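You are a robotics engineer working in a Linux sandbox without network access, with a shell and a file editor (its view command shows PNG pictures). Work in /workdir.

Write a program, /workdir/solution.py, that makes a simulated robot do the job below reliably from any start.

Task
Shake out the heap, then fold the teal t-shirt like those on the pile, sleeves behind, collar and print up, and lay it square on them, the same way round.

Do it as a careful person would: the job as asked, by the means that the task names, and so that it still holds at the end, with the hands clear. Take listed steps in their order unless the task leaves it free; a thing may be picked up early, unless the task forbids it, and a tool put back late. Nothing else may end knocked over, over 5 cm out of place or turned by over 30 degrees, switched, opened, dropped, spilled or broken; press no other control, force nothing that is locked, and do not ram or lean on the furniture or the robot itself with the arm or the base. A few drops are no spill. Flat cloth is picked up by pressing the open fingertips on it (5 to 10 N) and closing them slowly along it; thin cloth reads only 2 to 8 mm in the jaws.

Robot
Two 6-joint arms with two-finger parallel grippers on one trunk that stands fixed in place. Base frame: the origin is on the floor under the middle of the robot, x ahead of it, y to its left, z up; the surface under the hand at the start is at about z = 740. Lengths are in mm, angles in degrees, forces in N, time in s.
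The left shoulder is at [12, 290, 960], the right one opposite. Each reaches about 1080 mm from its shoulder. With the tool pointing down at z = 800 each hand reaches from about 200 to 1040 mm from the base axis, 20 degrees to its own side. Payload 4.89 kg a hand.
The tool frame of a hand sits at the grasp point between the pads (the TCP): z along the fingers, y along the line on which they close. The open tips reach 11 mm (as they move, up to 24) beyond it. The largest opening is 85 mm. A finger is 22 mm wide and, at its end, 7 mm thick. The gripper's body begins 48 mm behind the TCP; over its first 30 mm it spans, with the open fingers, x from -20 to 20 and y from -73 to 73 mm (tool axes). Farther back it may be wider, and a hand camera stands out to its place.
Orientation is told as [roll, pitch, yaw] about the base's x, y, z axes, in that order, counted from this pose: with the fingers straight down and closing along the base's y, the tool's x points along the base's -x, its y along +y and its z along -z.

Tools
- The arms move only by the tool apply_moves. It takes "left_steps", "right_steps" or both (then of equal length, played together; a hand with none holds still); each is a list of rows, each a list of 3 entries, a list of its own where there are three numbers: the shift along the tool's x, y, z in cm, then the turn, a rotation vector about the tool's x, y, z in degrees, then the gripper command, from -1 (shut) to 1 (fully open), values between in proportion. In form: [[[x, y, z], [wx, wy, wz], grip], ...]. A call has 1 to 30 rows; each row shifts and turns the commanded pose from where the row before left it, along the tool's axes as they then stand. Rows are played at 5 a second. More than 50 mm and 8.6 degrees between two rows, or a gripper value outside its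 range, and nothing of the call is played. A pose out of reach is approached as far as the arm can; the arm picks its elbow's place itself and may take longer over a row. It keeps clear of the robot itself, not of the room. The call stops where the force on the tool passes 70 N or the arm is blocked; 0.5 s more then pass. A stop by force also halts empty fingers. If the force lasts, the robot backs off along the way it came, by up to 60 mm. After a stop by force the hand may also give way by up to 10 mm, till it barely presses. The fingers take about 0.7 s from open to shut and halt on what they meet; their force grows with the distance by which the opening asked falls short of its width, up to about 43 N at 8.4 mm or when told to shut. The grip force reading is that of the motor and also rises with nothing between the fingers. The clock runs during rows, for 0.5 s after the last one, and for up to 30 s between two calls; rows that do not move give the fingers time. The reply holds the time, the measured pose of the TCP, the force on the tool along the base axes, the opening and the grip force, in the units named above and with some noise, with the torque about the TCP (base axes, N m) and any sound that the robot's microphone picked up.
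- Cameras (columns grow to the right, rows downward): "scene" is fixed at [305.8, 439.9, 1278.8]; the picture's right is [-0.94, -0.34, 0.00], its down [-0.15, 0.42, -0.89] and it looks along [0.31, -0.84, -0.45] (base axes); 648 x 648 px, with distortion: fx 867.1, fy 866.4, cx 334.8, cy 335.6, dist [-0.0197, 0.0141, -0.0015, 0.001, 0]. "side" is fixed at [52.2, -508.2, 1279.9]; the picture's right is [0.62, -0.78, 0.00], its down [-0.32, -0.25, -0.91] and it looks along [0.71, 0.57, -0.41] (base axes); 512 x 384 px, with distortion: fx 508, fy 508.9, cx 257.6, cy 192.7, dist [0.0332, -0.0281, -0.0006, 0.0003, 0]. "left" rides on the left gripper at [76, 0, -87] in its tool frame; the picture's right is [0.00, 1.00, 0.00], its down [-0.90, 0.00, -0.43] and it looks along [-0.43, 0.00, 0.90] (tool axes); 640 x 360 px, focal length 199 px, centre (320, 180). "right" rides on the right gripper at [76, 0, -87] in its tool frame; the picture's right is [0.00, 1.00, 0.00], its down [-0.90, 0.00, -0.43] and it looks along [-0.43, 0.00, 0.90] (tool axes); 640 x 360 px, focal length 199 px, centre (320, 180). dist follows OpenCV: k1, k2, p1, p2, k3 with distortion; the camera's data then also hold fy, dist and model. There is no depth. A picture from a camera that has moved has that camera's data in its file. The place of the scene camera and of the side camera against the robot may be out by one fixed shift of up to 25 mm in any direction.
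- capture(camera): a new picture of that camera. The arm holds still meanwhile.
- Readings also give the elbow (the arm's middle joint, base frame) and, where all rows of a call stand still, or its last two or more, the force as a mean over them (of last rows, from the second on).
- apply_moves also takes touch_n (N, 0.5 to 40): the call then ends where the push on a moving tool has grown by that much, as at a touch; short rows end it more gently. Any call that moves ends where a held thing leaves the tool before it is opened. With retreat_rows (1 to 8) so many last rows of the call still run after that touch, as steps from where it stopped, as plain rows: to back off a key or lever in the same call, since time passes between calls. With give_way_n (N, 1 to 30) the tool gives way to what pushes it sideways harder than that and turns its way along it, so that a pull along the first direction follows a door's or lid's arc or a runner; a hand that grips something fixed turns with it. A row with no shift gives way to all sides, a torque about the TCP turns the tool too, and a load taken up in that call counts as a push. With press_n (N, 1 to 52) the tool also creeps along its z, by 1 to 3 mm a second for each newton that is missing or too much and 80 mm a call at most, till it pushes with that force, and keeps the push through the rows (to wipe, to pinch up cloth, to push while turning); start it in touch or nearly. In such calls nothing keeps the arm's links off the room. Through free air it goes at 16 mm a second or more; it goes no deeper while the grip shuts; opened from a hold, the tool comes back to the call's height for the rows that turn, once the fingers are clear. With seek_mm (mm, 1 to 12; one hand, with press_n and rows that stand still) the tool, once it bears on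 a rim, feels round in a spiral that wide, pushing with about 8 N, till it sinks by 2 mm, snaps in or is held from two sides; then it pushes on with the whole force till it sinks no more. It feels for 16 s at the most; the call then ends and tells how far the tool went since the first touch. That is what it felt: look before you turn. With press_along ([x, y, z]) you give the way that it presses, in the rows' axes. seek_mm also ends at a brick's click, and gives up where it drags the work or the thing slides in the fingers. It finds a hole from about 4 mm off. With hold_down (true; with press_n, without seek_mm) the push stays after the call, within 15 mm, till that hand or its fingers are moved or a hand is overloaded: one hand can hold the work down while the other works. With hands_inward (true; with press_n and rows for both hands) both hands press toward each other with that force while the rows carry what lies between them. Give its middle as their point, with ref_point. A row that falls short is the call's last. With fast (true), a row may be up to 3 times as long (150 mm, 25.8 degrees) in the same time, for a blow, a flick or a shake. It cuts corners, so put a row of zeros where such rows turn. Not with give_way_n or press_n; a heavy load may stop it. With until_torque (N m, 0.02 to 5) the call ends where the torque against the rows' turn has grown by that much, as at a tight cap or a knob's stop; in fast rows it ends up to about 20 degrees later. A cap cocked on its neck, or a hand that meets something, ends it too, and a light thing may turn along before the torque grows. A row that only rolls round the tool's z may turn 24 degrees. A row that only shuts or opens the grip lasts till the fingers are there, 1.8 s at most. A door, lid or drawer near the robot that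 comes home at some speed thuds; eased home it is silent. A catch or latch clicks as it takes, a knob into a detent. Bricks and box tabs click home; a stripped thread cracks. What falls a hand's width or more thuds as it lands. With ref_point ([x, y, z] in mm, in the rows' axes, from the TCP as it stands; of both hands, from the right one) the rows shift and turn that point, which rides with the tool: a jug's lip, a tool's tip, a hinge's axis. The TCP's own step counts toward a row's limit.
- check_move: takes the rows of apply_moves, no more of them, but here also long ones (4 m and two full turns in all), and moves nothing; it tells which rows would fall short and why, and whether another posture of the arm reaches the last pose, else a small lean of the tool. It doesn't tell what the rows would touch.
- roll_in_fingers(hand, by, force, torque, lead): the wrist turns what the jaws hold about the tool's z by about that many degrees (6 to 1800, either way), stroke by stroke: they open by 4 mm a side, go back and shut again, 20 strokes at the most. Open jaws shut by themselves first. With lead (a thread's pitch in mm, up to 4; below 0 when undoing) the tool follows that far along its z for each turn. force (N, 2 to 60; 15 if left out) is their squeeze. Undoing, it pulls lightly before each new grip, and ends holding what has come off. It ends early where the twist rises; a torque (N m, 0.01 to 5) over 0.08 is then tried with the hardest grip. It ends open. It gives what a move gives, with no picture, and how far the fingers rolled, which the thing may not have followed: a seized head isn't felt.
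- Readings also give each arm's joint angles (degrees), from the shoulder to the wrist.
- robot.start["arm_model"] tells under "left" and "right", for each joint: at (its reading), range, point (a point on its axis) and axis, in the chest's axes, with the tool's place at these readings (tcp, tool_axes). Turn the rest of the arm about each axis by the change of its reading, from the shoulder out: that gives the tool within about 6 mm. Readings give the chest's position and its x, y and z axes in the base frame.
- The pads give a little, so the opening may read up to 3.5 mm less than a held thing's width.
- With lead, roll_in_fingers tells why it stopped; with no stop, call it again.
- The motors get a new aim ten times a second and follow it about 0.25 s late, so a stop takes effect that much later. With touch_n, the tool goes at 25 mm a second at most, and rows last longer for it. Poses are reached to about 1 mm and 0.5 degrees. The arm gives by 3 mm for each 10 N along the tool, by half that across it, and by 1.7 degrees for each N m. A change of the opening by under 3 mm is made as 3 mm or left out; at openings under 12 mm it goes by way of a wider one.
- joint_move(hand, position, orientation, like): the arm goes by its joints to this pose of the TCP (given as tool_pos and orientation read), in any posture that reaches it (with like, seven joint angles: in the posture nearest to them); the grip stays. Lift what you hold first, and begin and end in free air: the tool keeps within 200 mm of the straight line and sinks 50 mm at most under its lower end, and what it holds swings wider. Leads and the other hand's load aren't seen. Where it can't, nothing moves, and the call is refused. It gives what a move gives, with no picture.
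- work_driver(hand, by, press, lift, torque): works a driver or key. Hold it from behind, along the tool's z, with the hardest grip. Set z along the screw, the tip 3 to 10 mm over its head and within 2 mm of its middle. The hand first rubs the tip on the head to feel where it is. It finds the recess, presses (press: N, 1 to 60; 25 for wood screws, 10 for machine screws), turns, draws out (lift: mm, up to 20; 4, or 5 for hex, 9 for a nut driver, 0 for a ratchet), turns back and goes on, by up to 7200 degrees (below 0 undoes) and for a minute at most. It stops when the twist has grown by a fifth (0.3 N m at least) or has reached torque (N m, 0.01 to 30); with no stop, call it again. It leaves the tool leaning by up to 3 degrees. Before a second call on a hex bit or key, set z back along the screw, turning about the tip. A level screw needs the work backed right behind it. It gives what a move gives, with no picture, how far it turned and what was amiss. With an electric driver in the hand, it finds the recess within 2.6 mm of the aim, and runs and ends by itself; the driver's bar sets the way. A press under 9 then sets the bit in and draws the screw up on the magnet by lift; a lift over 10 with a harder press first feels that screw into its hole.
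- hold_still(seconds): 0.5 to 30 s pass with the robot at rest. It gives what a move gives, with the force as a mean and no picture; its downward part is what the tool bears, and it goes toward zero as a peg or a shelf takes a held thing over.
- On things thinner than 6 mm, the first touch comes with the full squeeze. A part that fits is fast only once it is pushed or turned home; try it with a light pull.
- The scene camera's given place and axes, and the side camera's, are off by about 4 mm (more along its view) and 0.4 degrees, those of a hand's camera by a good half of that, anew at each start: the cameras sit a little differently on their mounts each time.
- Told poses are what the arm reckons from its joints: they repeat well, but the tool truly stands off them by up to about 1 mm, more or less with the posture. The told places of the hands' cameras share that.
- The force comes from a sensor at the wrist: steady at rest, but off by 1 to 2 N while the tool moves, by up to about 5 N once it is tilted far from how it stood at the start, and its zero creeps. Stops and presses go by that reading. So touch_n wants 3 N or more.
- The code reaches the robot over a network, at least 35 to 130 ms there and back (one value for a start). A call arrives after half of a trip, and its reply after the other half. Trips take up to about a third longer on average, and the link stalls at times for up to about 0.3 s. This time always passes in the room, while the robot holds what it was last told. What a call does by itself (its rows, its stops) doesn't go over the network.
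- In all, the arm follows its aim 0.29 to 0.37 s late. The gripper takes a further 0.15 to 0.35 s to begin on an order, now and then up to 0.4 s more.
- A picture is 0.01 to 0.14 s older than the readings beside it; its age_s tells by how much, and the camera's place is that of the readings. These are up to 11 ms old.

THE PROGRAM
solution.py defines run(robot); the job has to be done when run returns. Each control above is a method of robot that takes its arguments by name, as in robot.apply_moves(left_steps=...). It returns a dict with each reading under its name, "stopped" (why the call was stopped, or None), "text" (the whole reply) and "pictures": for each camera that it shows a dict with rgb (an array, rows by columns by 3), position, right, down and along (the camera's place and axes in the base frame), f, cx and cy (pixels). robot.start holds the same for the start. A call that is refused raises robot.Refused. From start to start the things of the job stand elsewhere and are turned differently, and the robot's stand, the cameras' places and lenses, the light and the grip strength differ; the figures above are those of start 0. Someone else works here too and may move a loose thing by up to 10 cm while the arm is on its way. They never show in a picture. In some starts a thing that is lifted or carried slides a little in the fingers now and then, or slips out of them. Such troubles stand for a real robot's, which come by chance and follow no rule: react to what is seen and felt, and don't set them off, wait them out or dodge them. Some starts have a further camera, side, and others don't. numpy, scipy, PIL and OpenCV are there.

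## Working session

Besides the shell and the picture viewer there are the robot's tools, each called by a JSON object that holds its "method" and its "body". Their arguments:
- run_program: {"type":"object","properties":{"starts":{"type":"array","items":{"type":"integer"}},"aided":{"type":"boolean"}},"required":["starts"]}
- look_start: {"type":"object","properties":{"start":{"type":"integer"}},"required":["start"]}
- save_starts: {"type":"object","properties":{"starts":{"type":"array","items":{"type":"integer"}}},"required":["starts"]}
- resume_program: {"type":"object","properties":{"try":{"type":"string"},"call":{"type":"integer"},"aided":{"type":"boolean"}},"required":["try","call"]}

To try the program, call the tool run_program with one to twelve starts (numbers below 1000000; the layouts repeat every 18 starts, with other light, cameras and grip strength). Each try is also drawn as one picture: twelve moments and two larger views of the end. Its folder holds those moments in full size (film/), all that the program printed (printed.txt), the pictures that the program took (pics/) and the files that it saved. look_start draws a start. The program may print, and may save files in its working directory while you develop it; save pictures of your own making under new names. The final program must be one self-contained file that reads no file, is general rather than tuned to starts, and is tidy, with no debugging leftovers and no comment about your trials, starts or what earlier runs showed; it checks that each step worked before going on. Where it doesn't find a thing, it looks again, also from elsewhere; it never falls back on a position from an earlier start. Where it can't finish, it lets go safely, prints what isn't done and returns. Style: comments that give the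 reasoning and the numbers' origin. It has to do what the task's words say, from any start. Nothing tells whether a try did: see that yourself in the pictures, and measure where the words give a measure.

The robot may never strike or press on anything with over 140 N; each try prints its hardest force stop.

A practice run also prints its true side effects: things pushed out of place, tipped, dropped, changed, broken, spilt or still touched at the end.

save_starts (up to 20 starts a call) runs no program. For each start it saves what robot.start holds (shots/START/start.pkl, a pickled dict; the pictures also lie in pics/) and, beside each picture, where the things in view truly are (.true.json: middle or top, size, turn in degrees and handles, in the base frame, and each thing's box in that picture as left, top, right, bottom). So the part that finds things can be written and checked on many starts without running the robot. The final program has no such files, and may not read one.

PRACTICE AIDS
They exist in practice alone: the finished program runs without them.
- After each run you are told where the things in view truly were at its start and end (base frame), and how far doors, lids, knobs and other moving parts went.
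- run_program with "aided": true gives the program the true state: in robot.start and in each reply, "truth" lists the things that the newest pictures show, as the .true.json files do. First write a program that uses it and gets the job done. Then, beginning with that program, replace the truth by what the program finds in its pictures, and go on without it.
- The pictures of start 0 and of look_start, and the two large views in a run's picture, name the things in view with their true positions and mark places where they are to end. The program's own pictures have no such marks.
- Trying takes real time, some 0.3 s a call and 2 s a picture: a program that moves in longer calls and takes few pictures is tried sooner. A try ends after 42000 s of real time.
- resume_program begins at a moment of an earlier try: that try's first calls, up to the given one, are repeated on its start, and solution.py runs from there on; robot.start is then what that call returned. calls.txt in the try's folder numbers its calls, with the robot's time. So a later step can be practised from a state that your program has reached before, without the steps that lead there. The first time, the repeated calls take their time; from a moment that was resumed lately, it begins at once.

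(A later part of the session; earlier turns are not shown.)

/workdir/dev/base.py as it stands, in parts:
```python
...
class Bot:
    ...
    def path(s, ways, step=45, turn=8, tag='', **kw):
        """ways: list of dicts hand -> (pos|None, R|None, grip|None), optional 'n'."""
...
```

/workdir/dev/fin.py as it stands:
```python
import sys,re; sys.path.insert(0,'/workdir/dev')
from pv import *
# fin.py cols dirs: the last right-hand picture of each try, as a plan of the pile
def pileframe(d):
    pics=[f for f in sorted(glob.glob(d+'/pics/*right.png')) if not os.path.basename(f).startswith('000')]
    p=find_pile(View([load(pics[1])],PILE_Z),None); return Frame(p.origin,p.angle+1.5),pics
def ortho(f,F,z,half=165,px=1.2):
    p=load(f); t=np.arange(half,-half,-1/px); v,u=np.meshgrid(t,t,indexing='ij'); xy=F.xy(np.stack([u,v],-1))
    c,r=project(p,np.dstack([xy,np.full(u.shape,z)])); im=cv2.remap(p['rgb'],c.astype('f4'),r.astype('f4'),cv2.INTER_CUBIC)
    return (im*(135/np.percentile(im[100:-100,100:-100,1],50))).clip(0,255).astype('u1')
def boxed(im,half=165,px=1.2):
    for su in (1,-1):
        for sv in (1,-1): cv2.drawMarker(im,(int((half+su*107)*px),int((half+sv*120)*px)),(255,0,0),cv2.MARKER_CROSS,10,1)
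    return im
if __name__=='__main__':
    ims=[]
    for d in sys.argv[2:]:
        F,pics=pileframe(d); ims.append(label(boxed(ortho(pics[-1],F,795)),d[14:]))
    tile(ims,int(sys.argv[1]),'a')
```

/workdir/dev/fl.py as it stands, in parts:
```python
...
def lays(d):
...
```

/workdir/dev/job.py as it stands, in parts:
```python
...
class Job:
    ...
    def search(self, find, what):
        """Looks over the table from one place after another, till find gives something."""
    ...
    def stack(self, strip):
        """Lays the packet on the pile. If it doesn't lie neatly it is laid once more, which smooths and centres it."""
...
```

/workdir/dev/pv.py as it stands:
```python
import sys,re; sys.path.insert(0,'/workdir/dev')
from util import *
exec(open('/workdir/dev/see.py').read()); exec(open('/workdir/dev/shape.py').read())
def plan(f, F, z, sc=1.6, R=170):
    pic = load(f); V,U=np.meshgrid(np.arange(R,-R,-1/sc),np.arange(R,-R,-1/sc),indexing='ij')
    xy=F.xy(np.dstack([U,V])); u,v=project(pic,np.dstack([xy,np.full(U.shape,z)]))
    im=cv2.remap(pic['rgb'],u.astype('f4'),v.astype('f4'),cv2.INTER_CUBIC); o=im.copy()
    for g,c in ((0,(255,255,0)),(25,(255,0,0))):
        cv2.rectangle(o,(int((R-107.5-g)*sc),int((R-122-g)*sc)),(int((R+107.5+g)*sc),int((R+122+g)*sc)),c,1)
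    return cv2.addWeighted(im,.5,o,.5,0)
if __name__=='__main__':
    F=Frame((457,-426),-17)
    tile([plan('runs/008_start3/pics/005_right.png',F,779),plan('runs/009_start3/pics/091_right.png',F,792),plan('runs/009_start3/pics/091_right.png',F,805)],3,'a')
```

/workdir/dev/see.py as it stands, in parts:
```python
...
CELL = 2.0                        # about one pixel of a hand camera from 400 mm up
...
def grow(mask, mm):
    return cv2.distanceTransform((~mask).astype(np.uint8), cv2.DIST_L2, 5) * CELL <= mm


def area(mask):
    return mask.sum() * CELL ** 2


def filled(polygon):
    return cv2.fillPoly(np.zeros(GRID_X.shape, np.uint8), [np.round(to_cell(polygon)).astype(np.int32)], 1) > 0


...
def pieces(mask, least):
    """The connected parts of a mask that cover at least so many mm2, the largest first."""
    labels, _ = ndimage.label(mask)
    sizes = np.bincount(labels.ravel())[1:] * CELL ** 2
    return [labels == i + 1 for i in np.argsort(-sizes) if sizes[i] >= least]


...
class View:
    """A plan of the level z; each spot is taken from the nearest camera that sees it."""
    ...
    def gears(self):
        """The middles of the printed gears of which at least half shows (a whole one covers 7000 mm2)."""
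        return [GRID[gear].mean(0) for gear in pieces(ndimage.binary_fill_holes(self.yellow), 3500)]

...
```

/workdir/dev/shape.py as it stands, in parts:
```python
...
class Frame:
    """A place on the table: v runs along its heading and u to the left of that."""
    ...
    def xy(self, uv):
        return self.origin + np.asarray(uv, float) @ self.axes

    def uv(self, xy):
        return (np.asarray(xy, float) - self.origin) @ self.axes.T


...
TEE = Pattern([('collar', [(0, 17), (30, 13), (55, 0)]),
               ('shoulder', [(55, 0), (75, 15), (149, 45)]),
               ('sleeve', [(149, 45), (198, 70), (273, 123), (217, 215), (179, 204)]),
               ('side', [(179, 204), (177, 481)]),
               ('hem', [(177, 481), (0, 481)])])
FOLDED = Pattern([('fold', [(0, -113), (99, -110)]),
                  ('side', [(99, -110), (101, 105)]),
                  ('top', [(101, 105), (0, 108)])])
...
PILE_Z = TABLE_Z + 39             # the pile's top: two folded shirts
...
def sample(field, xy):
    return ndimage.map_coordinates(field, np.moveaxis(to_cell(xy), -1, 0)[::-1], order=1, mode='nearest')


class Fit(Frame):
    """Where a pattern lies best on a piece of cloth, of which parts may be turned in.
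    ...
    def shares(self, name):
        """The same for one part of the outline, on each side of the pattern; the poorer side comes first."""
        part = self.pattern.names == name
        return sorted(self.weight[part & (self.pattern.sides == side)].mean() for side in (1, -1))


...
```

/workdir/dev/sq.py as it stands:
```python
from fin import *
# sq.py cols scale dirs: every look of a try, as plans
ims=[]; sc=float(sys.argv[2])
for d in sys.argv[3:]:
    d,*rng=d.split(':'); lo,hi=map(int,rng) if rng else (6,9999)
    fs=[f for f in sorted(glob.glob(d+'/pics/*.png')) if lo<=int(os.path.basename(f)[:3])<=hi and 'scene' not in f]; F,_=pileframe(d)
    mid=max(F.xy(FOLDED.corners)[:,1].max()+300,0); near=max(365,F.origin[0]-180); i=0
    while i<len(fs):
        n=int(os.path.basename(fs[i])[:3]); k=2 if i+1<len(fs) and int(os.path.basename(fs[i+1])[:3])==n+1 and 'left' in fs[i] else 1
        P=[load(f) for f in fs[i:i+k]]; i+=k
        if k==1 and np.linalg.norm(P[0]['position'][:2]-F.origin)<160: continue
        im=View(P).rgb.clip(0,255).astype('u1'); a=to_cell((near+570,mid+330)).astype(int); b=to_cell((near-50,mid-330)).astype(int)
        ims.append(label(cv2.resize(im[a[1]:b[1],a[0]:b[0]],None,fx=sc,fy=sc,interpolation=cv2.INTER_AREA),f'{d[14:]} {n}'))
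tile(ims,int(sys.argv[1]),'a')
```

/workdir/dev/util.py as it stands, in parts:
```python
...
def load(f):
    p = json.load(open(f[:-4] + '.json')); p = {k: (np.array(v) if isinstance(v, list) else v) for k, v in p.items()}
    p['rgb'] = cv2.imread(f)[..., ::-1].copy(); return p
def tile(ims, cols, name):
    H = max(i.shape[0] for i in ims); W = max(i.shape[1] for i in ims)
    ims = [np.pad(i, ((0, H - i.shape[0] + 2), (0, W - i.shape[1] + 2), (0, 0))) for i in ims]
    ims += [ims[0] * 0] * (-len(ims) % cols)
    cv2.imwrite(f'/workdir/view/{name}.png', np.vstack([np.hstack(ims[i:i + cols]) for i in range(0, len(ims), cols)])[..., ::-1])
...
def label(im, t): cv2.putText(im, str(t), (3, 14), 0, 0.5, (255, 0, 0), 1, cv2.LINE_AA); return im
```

View /workdir/view/a.png

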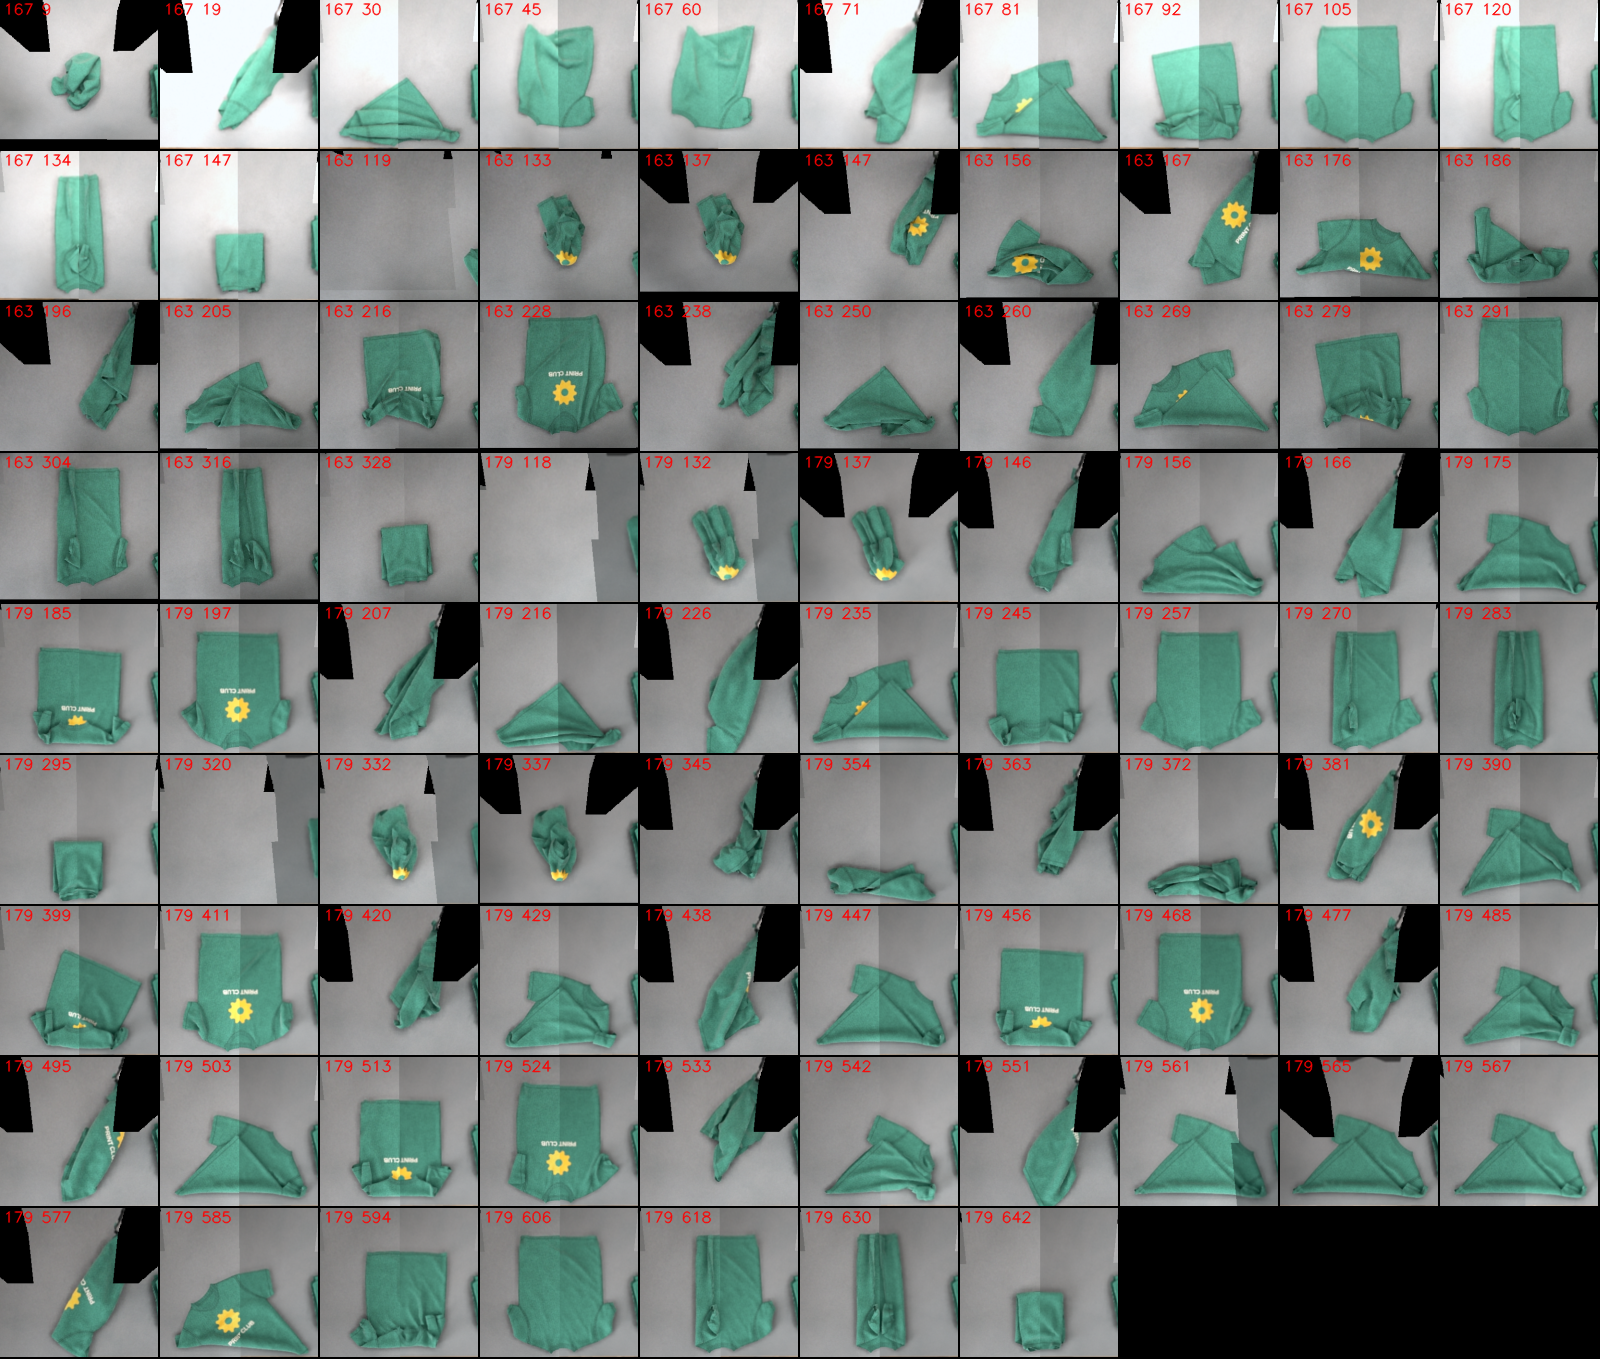

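```bash
cd /workdir; cat > dev/yl.py <<'E'
from fin import *
from multiprocessing import Pool
def one(d):
    out=[]
    fs=[f for f in sorted(glob.glob(d+'/pics/*.png')) if 12<=int(os.path.basename(f)[:3]) and 'scene' not in f]; F,_=pileframe(d)
    for a,b in zip(fs,fs[1:]):
        n=int(os.path.basename(a)[:3])
        if not('left' in a and 'right' in b and int(os.path.basename(b)[:3])==n+1): continue
        P=[load(a),load(b)]
        if not 1240<P[0]['position'][2]<1290: continue
        v=View(P,745); f=pieces(v.cloth&~grow(filled(F.xy(FOLDED.corners)),35),4000)
        if not f: continue
        m=f[0]; s=Fit(m,TEE); cover=area(m)/TEE.area; k=np.mean(s.shares('collar'))*s.shares('shoulder')[0]
        if cover>.4 and k>.12: out.append(f"{d[5:]} {n} turn {s.angle:.0f} cover {cover:.2f} k {k:.2f} yellow {area(m&v.yellow):.0f}")
    return out
if __name__=='__main__':
    for o in Pool(6).map(one,sys.argv[1:]): print(*o,sep='\n')
E
python3 dev/yl.py runs/030_* runs/029_* runs/026_* > /tmp/yl.txt; echo TRIANGLES; awk '($4>115||$4<-115)' /tmp/yl.txt; echo FLAT; awk '($4<45&&$4>-45&&$6>0.8){printf "%s ", $10}' /tmp/yl.txt;  python3 dev/sq.py 4 1.3 runs/030_start167:575:614
```

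```text
TRIANGLES
030_start163 176 turn 151 cover 0.47 k 0.60 yellow 6476
030_start163 205 turn -125 cover 0.41 k 0.33 yellow 0
030_start163 269 turn -137 cover 0.59 k 0.82 yellow 792
030_start167 81 turn -137 cover 0.58 k 0.46 yellow 1780
030_start167 246 turn 136 cover 0.60 k 0.70 yellow 0
030_start167 304 turn 134 cover 0.60 k 0.87 yellow 0
030_start167 380 turn -137 cover 0.59 k 0.92 yellow 0
030_start167 442 turn -143 cover 0.63 k 0.90 yellow 0
030_start167 498 turn 136 cover 0.57 k 0.88 yellow 0
030_start167 555 turn -138 cover 0.59 k 0.45 yellow 1432
030_start179 156 turn -116 cover 0.50 k 0.26 yellow 0
030_start179 175 turn 138 cover 0.59 k 0.81 yellow 0
030_start179 235 turn -135 cover 0.59 k 0.87 yellow 1504
030_start179 390 turn 133 cover 0.56 k 0.83 yellow 0
030_start179 447 turn 135 cover 0.60 k 0.87 yellow 0
030_start179 503 turn 136 cover 0.60 k 0.85 yellow 0
030_start179 567 turn 135 cover 0.62 k 0.89 yellow 0
030_start179 585 turn -137 cover 0.61 k 0.73 yellow 6812
029_start144 134 turn -145 cover 0.53 k 0.40 yellow 0
029_start146 110 turn 137 cover 0.53 k 0.32 yellow 0
029_start146 141 turn -134 cover 0.62 k 0.88 yellow 6056
029_start147 156 turn 134 cover 0.60 k 0.91 yellow 0
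029_start147 216 turn -137 cover 0.64 k 0.89 yellow 0
029_start151 30 turn 128 cover 0.56 k 0.83 yellow 404
029_start152 52 turn 134 cover 0.63 k 0.72 yellow 6720
029_start154 29 turn -138 cover 0.56 k 0.22 yellow 5836
029_start154 51 turn 135 cover 0.53 k 0.51 yellow 60
029_start155 79 turn -126 cover 0.50 k 0.52 yellow 0
029_start155 157 turn -140 cover 0.52 k 0.70 yellow 0
029_start155 217 turn -137 cover 0.57 k 0.95 yellow 308
029_start156 190 turn -136 cover 0.59 k 0.94 yellow 1676
029_start157 102 turn 130 cover 0.63 k 0.79 yellow 0
029_start160 95 turn -140 cover 0.60 k 0.92 yellow 0
029_start160 159 turn -131 cover 0.60 k 0.81 yellow 0
029_start161 74 turn -151 cover 0.57 k 0.49 yellow 0
029_start161 216 turn -147 cover 0.54 k 0.35 yellow 6624
026_start126 243 turn -132 cover 0.63 k 0.86 yellow 0
026_start126 332 turn -151 cover 0.52 k 0.70 yellow 120
026_start126 444 turn 134 cover 0.59 k 0.44 yellow 1600
026_start130 173 turn -139 cover 0.53 k 0.59 yellow 6104
026_start130 203 turn -135 cover 0.57 k 0.78 yellow 548
FLAT
0 0 6808 0 0 0 4148 3604 3876 4268 0 0 0 0 0 0 0 0 0 7104 0 6976 7016 7044 0 0 0 7092 6924 0 6712 0 0 0 0 6728 0 0 6912 0 6920 6744 0 6320 6364 0 0 0 0 0 0 0 0 0 0 0 0 0 
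```

View /workdir/view/a.png

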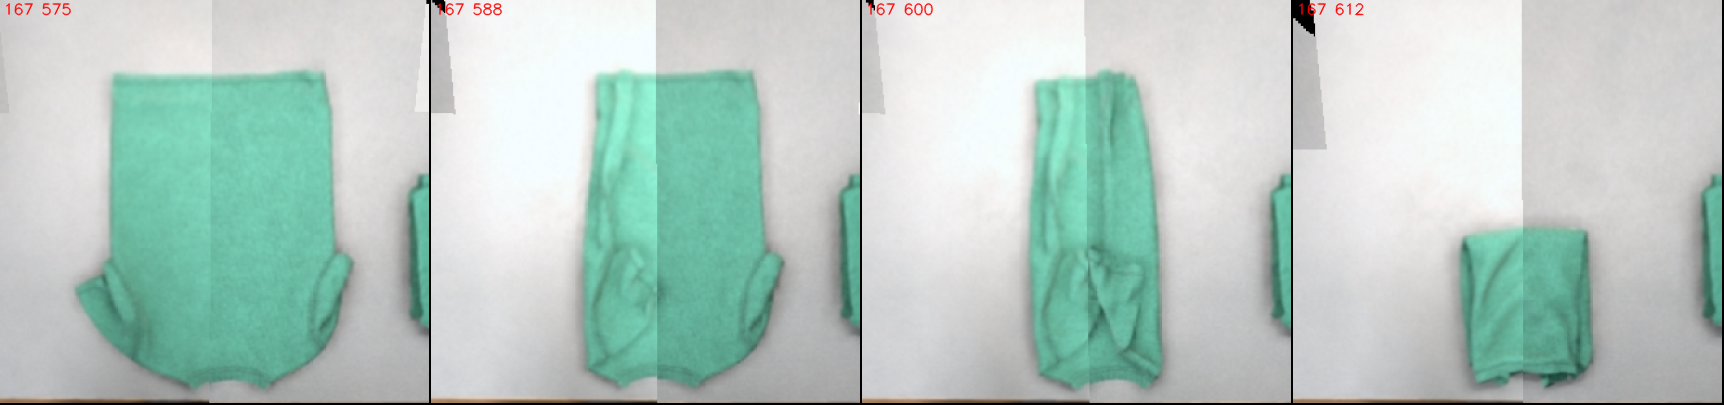

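```bash
cd /workdir; cat > dev/nk.py <<'E'
from fl import *
import pickle
from multiprocessing import Pool
T30={162:2.7,163:2.2,165:8.2,167:-34,168:18,171:-13.5,172:2.8,173:11.7,174:12.7,175:14,178:6.7,179:1}
def one(d):
    try: pile,L=lays(d)
    except Exception as e: return []
    tr=[]
    if os.path.exists(d+'/log.txt'):
        tr=[float(re.search(r'neck \[\s*(-?[\d.]+)',l).group(1)) for l in open(d+'/log.txt') if l.startswith('end') and 'neck [' in l]
    if len(tr)!=len(L): tr=[None]*len(L)
    if '030' in d: tr[-1]=T30[int(d[14:])]
    return [(f'{d[6:8]}/{d[14:]}/{n}',f,pile.origin,pile.angle,t) for (n,f,*_),t in zip(L,tr)]
if __name__=='__main__':
    R=sum(Pool(6).map(one,sys.argv[1:]),[]); pickle.dump(R,open('/tmp/nk.pkl','wb')); print(len(R),sum(r[-1] is not None for r in R))
E
python3 dev/nk.py runs/02[1-9]_* runs/030_*
cat > dev/nk2.py <<'E'
from fl import *
import pickle
from multiprocessing import Pool
def neckline(view, frame):
    plain = (~grow(~view.teal, 4)).astype(np.float32)
    sums = np.dstack([np.log(view.rgb[..., 1] + 1) * plain, plain + 1e-6])
    fine, coarse = (np.divide(*np.moveaxis(cv2.GaussianBlur(sums, (0, 0), mm / CELL), -1, 0)) for mm in (1.5, 6))
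    dark = (coarse - fine) * plain
    u = np.arange(-50, 51, 4.0)
    line = np.stack([u, u ** 2 / 75], -1)
    places = np.mgrid[-60:61:2, 30:100:2].reshape(2, -1).T
    score = np.clip(sample(dark, frame.xy(places[:, None] + line)), -.05, .05).mean(1)
    b = np.argmax(score); other = score[abs(places[:,0]-places[b,0])>20].max()
    return places[b], score[b], other, line
def one(r):
    name,f,o,a,t=r; F=Frame(o,a); v=View([load(f)],PILE_Z+20); p,s,o2,line=neckline(v,F)
    g=v.gears(); g=F.uv(g[0]) if g else np.zeros(2)
    im=ortho(f,F,799)
    for q in (p+line)[::4]: cv2.circle(im,(int((165-q[0])*1.2),int((165-q[1])*1.2)),1,(255,0,0),-1)
    return name,p,s,o2,t,g,label(np.ascontiguousarray(im[10:170,40:356]),name)
if __name__=='__main__':
    R=Pool(6).map(one,pickle.load(open('/tmp/nk.pkl','rb')))
    for name,p,s,o2,t,g,_ in R: print(name,p,f'{s:.3f} {o2:.3f}',t,g.round())
    tile([cv2.resize(r[-1],None,fx=.72,fy=.72,interpolation=cv2.INTER_AREA) for r in R],7,'a')
E
python3 dev/nk2.py
```

```text
92 59
21/72/107 [-8 66] 0.031 0.023 1.0 [ -2. -16.]
21/72/126 [-4 62] 0.035 0.018 -2.0 [ -2. -21.]
21/73/108 [ 8 52] 0.034 0.011 8.0 [  7. -28.]
21/73/127 [ 0 66] 0.043 0.012 2.0 [ -3. -17.]
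21/74/104 [ 8 50] 0.038 0.013 6.0 [  7. -30.]
21/74/124 [-2 62] 0.038 0.020 -2.0 [ -1. -23.]
21/75/106 [ 6 72] 0.025 0.018 6.0 [ 7. -7.]
21/75/125 [-4 62] 0.035 0.015 -4.0 [ -3. -20.]
21/76/107 [ 2 56] 0.029 0.019 4.0 [  3. -27.]
21/76/126 [-2 64] 0.035 0.017 1.0 [ -0. -17.]
21/77/104 [-10  64] 0.031 0.020 -0.0 [ -3. -18.]
21/77/123 [-2 58] 0.036 0.013 3.0 [ -2. -21.]
21/79/105 [ 0 72] 0.029 0.014 -0.0 [ 2. -8.]
21/79/124 [ 0 60] 0.041 0.015 1.0 [ -2. -22.]
21/80/104 [-4 54] 0.032 0.016 -1.0 [  7. -29.]
21/80/123 [-8 64] 0.027 0.013 -6.0 [ -2. -20.]
21/82/104 [ 4 54] 0.035 0.014 6.0 [  0. -26.]
21/82/123 [-4 60] 0.037 0.016 -1.0 [ -3. -22.]
21/83/105 [-14  56] 0.034 0.017 -4.0 [  2. -24.]
21/83/124 [-22  64] 0.040 0.010 -15.0 [ -4. -19.]
21/85/104 [-12  60] 0.026 0.014 -6.0 [  1. -18.]
21/85/124 [-10  64] 0.032 0.026 -5.0 [ -2. -18.]
22/102/105 [ 8 64] 0.039 0.021 10.0 [  3. -18.]
22/103/105 [ 8 66] 0.033 0.014 6.0 [  3. -14.]
22/104/106 [-10  64] 0.032 0.015 -12.0 [ -2. -20.]
22/105/105 [-10  60] 0.034 0.020 -7.0 [ -2. -23.]
22/106/104 [16 40] 0.033 0.021 12.0 [  1. -37.]
22/91/107 [12 58] 0.029 0.011 9.0 [  6. -20.]
22/94/107 [32 82] 0.026 0.014 8.0 [11. -2.]
22/94/126 [10 62] 0.028 0.021 9.0 [  0. -20.]
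22/95/107 [ 4 56] 0.030 0.016 4.0 [  2. -25.]
22/96/106 [ 0 66] 0.036 0.024 7.0 [  3. -17.]
22/98/106 [-2 64] 0.040 0.019 -1.0 [ -0. -20.]
22/99/105 [-8 66] 0.017 0.012 -10.0 [ -7. -18.]
23/108/105 [ 4 56] 0.031 0.021 2.0 [  1. -25.]
23/124/105 [ 6 60] 0.031 0.015 13.0 [  8. -22.]
26/126/102 [ 4 70] 0.027 0.021 None [  8. -13.]
26/126/114 [ 6 56] 0.038 0.017 None [ -0. -25.]
26/126/512 [ 0 74] 0.027 0.017 None [-2. -3.]
26/126/523 [ 0 62] 0.035 0.014 None [ -1. -22.]
26/127/102 [-4 60] 0.037 0.016 None [  3. -25.]
26/127/114 [-4 64] 0.040 0.013 None [ -3. -22.]
26/128/103 [ 0 58] 0.035 0.014 None [  2. -25.]
26/129/103 [-14  68] 0.029 0.018 None [ -1. -14.]
26/130/103 [-10  64] 0.036 0.021 None [  1. -18.]
26/130/114 [-22  66] 0.037 0.018 None [ -6. -17.]
26/130/274 [-6 86] 0.029 0.019 None [  4. -17.]
26/131/102 [14 60] 0.029 0.014 None [ 12. -21.]
26/131/113 [ 0 58] 0.033 0.014 None [ -2. -22.]
26/132/102 [ 2 66] 0.031 0.018 None [  3. -16.]
26/133/102 [20 48] 0.034 0.013 None [  5. -30.]
26/134/103 [-10  64] 0.027 0.019 None [ -1. -19.]
26/135/101 [-4 70] 0.028 0.017 None [  1. -14.]
26/135/113 [ 2 62] 0.032 0.016 None [  0. -24.]
26/140/103 [ 4 40] 0.033 0.014 None [ -3. -40.]
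26/140/120 [ 0 30] 0.038 0.011 None [ -1. -52.]
26/140/147 [18 58] 0.031 0.017 None [ -0. -72.]
26/141/101 [ 2 68] 0.029 0.014 None [  4. -14.]
26/141/114 [ 0 60] 0.034 0.019 None [  2. -24.]
29/144/210 [ 4 68] 0.040 0.014 10.0 [  7. -11.]
29/146/217 [-6 70] 0.027 0.019 -2.0 [-2. -8.]
29/148/274 [-2 52] 0.041 0.021 4.0 [  7. -29.]
29/148/292 [-30  58] 0.031 0.016 -36.0 [-13. -21.]
29/151/115 [-10  56] 0.032 0.015 -10.0 [ -3. -26.]
29/152/134 [-10  76] 0.029 0.019 1.0 [ 5. -5.]
29/154/135 [ 8 66] 0.031 0.023 7.0 [  7. -15.]
29/154/155 [ 8 52] 0.033 0.028 5.0 [  1. -30.]
29/156/104 [10 66] 0.028 0.022 14.0 [  8. -15.]
29/156/265 [-2 58] 0.029 0.015 -2.0 [  4. -20.]
29/157/212 [-6 54] 0.029 0.012 -7.0 [ -3. -23.]
30/162/103 [ 4 60] 0.030 0.012 2.7 [  3. -19.]
30/163/102 [22 64] 0.029 0.015 None [  9. -18.]
30/163/115 [22 66] 0.032 0.022 None [  8. -16.]
30/163/339 [ 2 64] 0.031 0.020 2.2 [  5. -15.]
30/165/102 [ 4 74] 0.028 0.015 8.2 [12. -9.]
30/167/158 [-4 52] 0.024 0.012 None [  3. -27.]
30/167/168 [-4 58] 0.027 0.014 None [  5. -25.]
30/167/622 [-28  60] 0.021 0.018 -34 [-17. -24.]
30/168/101 [10 58] 0.029 0.023 18 [ 11. -22.]
30/171/101 [-22  70] 0.025 0.013 -13.5 [ -4. -11.]
30/172/101 [ 6 52] 0.036 0.015 None [  6. -29.]
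30/172/113 [ 0 58] 0.041 0.019 2.8 [  2. -26.]
30/173/102 [12 66] 0.029 0.013 11.7 [  8. -17.]
30/174/102 [22 52] 0.038 0.015 12.7 [  5. -29.]
30/175/102 [16 60] 0.030 0.017 14 [  6. -22.]
30/178/102 [ 0 66] 0.032 0.023 6.7 [  5. -17.]
30/179/103 [-8 50] 0.042 0.016 None [ -5. -30.]
30/179/114 [ 4 58] 0.036 0.021 None [  2. -26.]
30/179/306 [-10  52] 0.032 0.011 None [ -1. -25.]
30/179/315 [-8 54] 0.034 0.020 None [  4. -23.]
30/179/652 [-18  60] 0.026 0.017 None [ -5. -22.]
30/179/661 [ 0 66] 0.031 0.017 1 [  2. -12.]
```

View /workdir/view/a.png

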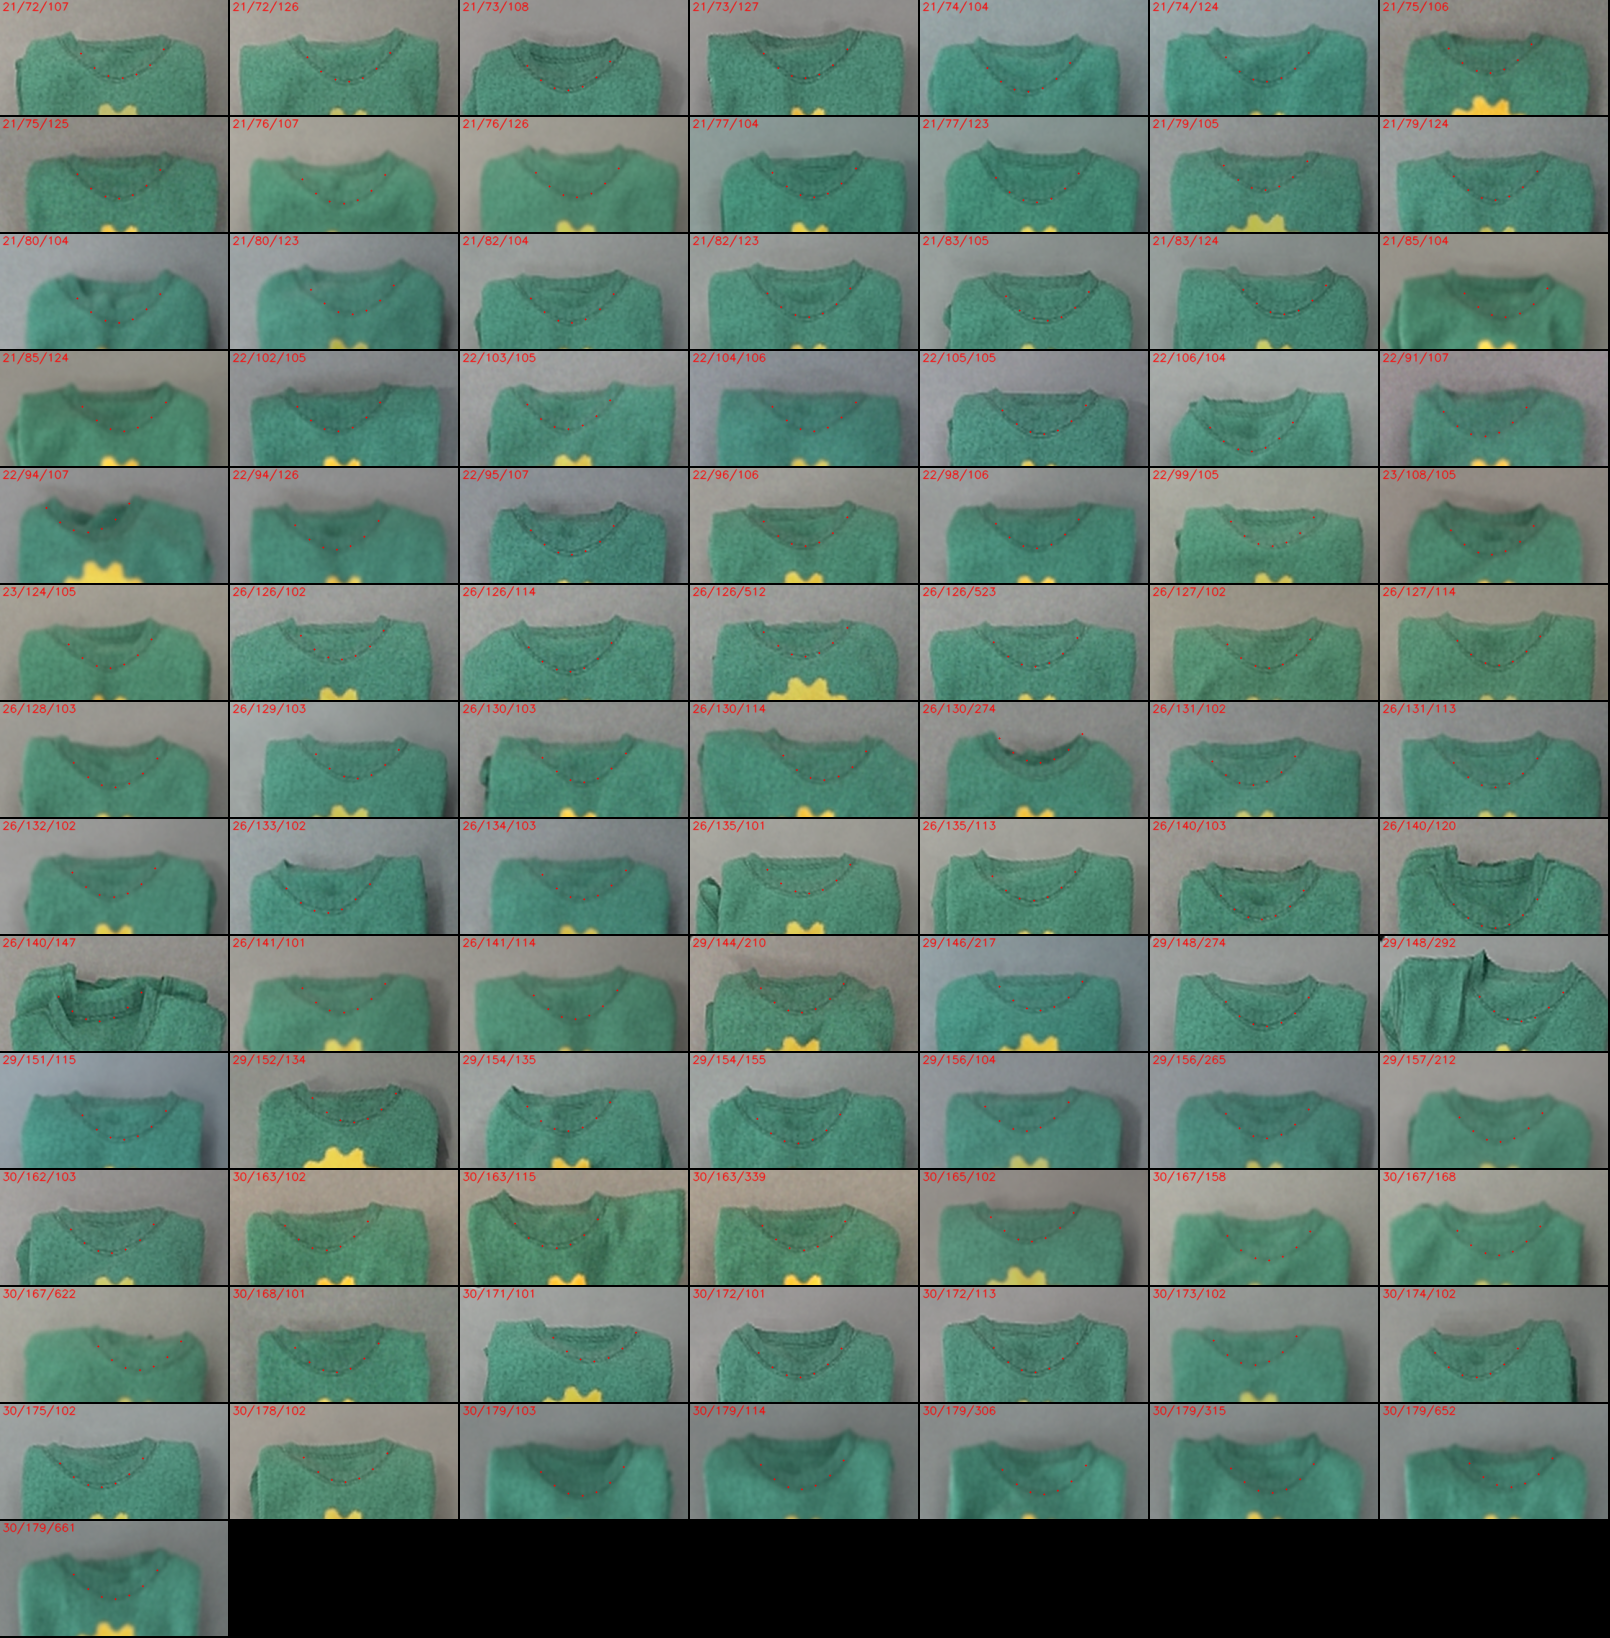

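```bash
cd /workdir; grep -E "^02" /tmp/yl.txt | awk '{if($1!=p)printf "\n%s:",$1; p=$1; printf " [%s t%s c%s y%s]",$2,$4,$6,$10}' | grep -E "t-?1[1-9][0-9]"; python3 dev/sq.py 10 0.48 runs/029_start151:30:60 runs/029_start154:51:80 runs/029_start144:134:165 runs/029_start157:102:160 runs/029_start147:156:230 runs/029_start155:79:110 runs/029_start160:95:190 runs/026_start126:332:360 runs/026_start126:444:470
```

```text
029_start144: [71 t79 c0.93 y6292] [134 t-145 c0.53 y0] [157 t1 c0.91 y0] [170 t1 c0.69 y0]
029_start146: [110 t137 c0.53 y0] [141 t-134 c0.62 y6056] [164 t2 c0.93 y0] [178 t1 c0.70 y0]
029_start147: [156 t134 c0.60 y0] [178 t-2 c0.98 y7092] [216 t-137 c0.64 y0] [248 t-2 c0.93 y6924]
029_start148: [45 t-1 c0.94 y0] [62 t-2 c0.70 y0] [190 t5 c0.87 y6712] [221 t2 c0.93 y0] [234 t2 c0.71 y0]
029_start151: [30 t128 c0.56 y404] [57 t-2 c0.91 y0] [72 t0 c0.72 y0]
029_start152: [52 t134 c0.63 y6720] [78 t2 c0.97 y0] [92 t2 c0.73 y0]
029_start154: [29 t-138 c0.56 y5836] [51 t135 c0.53 y60] [78 t-1 c0.91 y0] [92 t0 c0.71 y0]
029_start155: [79 t-126 c0.50 y0] [117 t-1 c0.80 y5428] [157 t-140 c0.52 y0] [179 t1 c0.91 y6728] [217 t-137 c0.57 y308]
029_start156: [44 t1 c0.94 y0] [60 t2 c0.72 y0] [190 t-136 c0.59 y1676] [212 t0 c0.96 y0] [226 t2 c0.74 y0]
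029_start157: [102 t130 c0.63 y0] [126 t0 c0.90 y6912] [159 t0 c0.95 y0] [172 t1 c0.72 y0]
029_start160: [95 t-140 c0.60 y0] [119 t-1 c0.92 y6920] [159 t-131 c0.60 y0] [181 t3 c0.93 y6744]
029_start161: [74 t-151 c0.57 y0] [120 t-70 c0.75 y3936] [216 t-147 c0.54 y6624]
026_start126: [46 t2 c0.94 y0] [62 t3 c0.71 y0] [243 t-132 c0.63 y0] [265 t1 c0.90 y6320] [277 t-1 c0.88 y6364] [332 t-151 c0.52 y120] [444 t134 c0.59 y1600] [465 t2 c0.94 y0] [478 t3 c0.70 y0]
026_start127: [46 t-0 c0.94 y0] [62 t1 c0.72 y0]
026_start128: [46 t2 c0.94 y0] [63 t3 c0.72 y0]
026_start129: [46 t-0 c0.94 y0] [62 t1 c0.71 y0]
026_start130: [45 t1 c0.95 y0] [62 t1 c0.71 y0] [173 t-139 c0.53 y6104] [203 t-135 c0.57 y548] [225 t-0 c0.98 y0] [238 t0 c0.74 y0]
026_start131: [44 t-0 c0.93 y0] [60 t-0 c0.70 y0]
026_start132: [44 t-0 c0.95 y0] [61 t1 c0.74 y0]
026_start133: [45 t1 c0.96 y0] [62 t-0 c0.73 y0]
026_start134: [45 t1 c0.93 y0] [61 t2 c0.72 y0]
026_start135: [45 t1 c0.95 y0] [61 t1 c0.72 y0]
026_start140: [47 t0 c0.95 y0] [63 t1 c0.73 y0]
026_start141: [45 t1 c0.92 y0] [61 t1 c0.70 y0]
```

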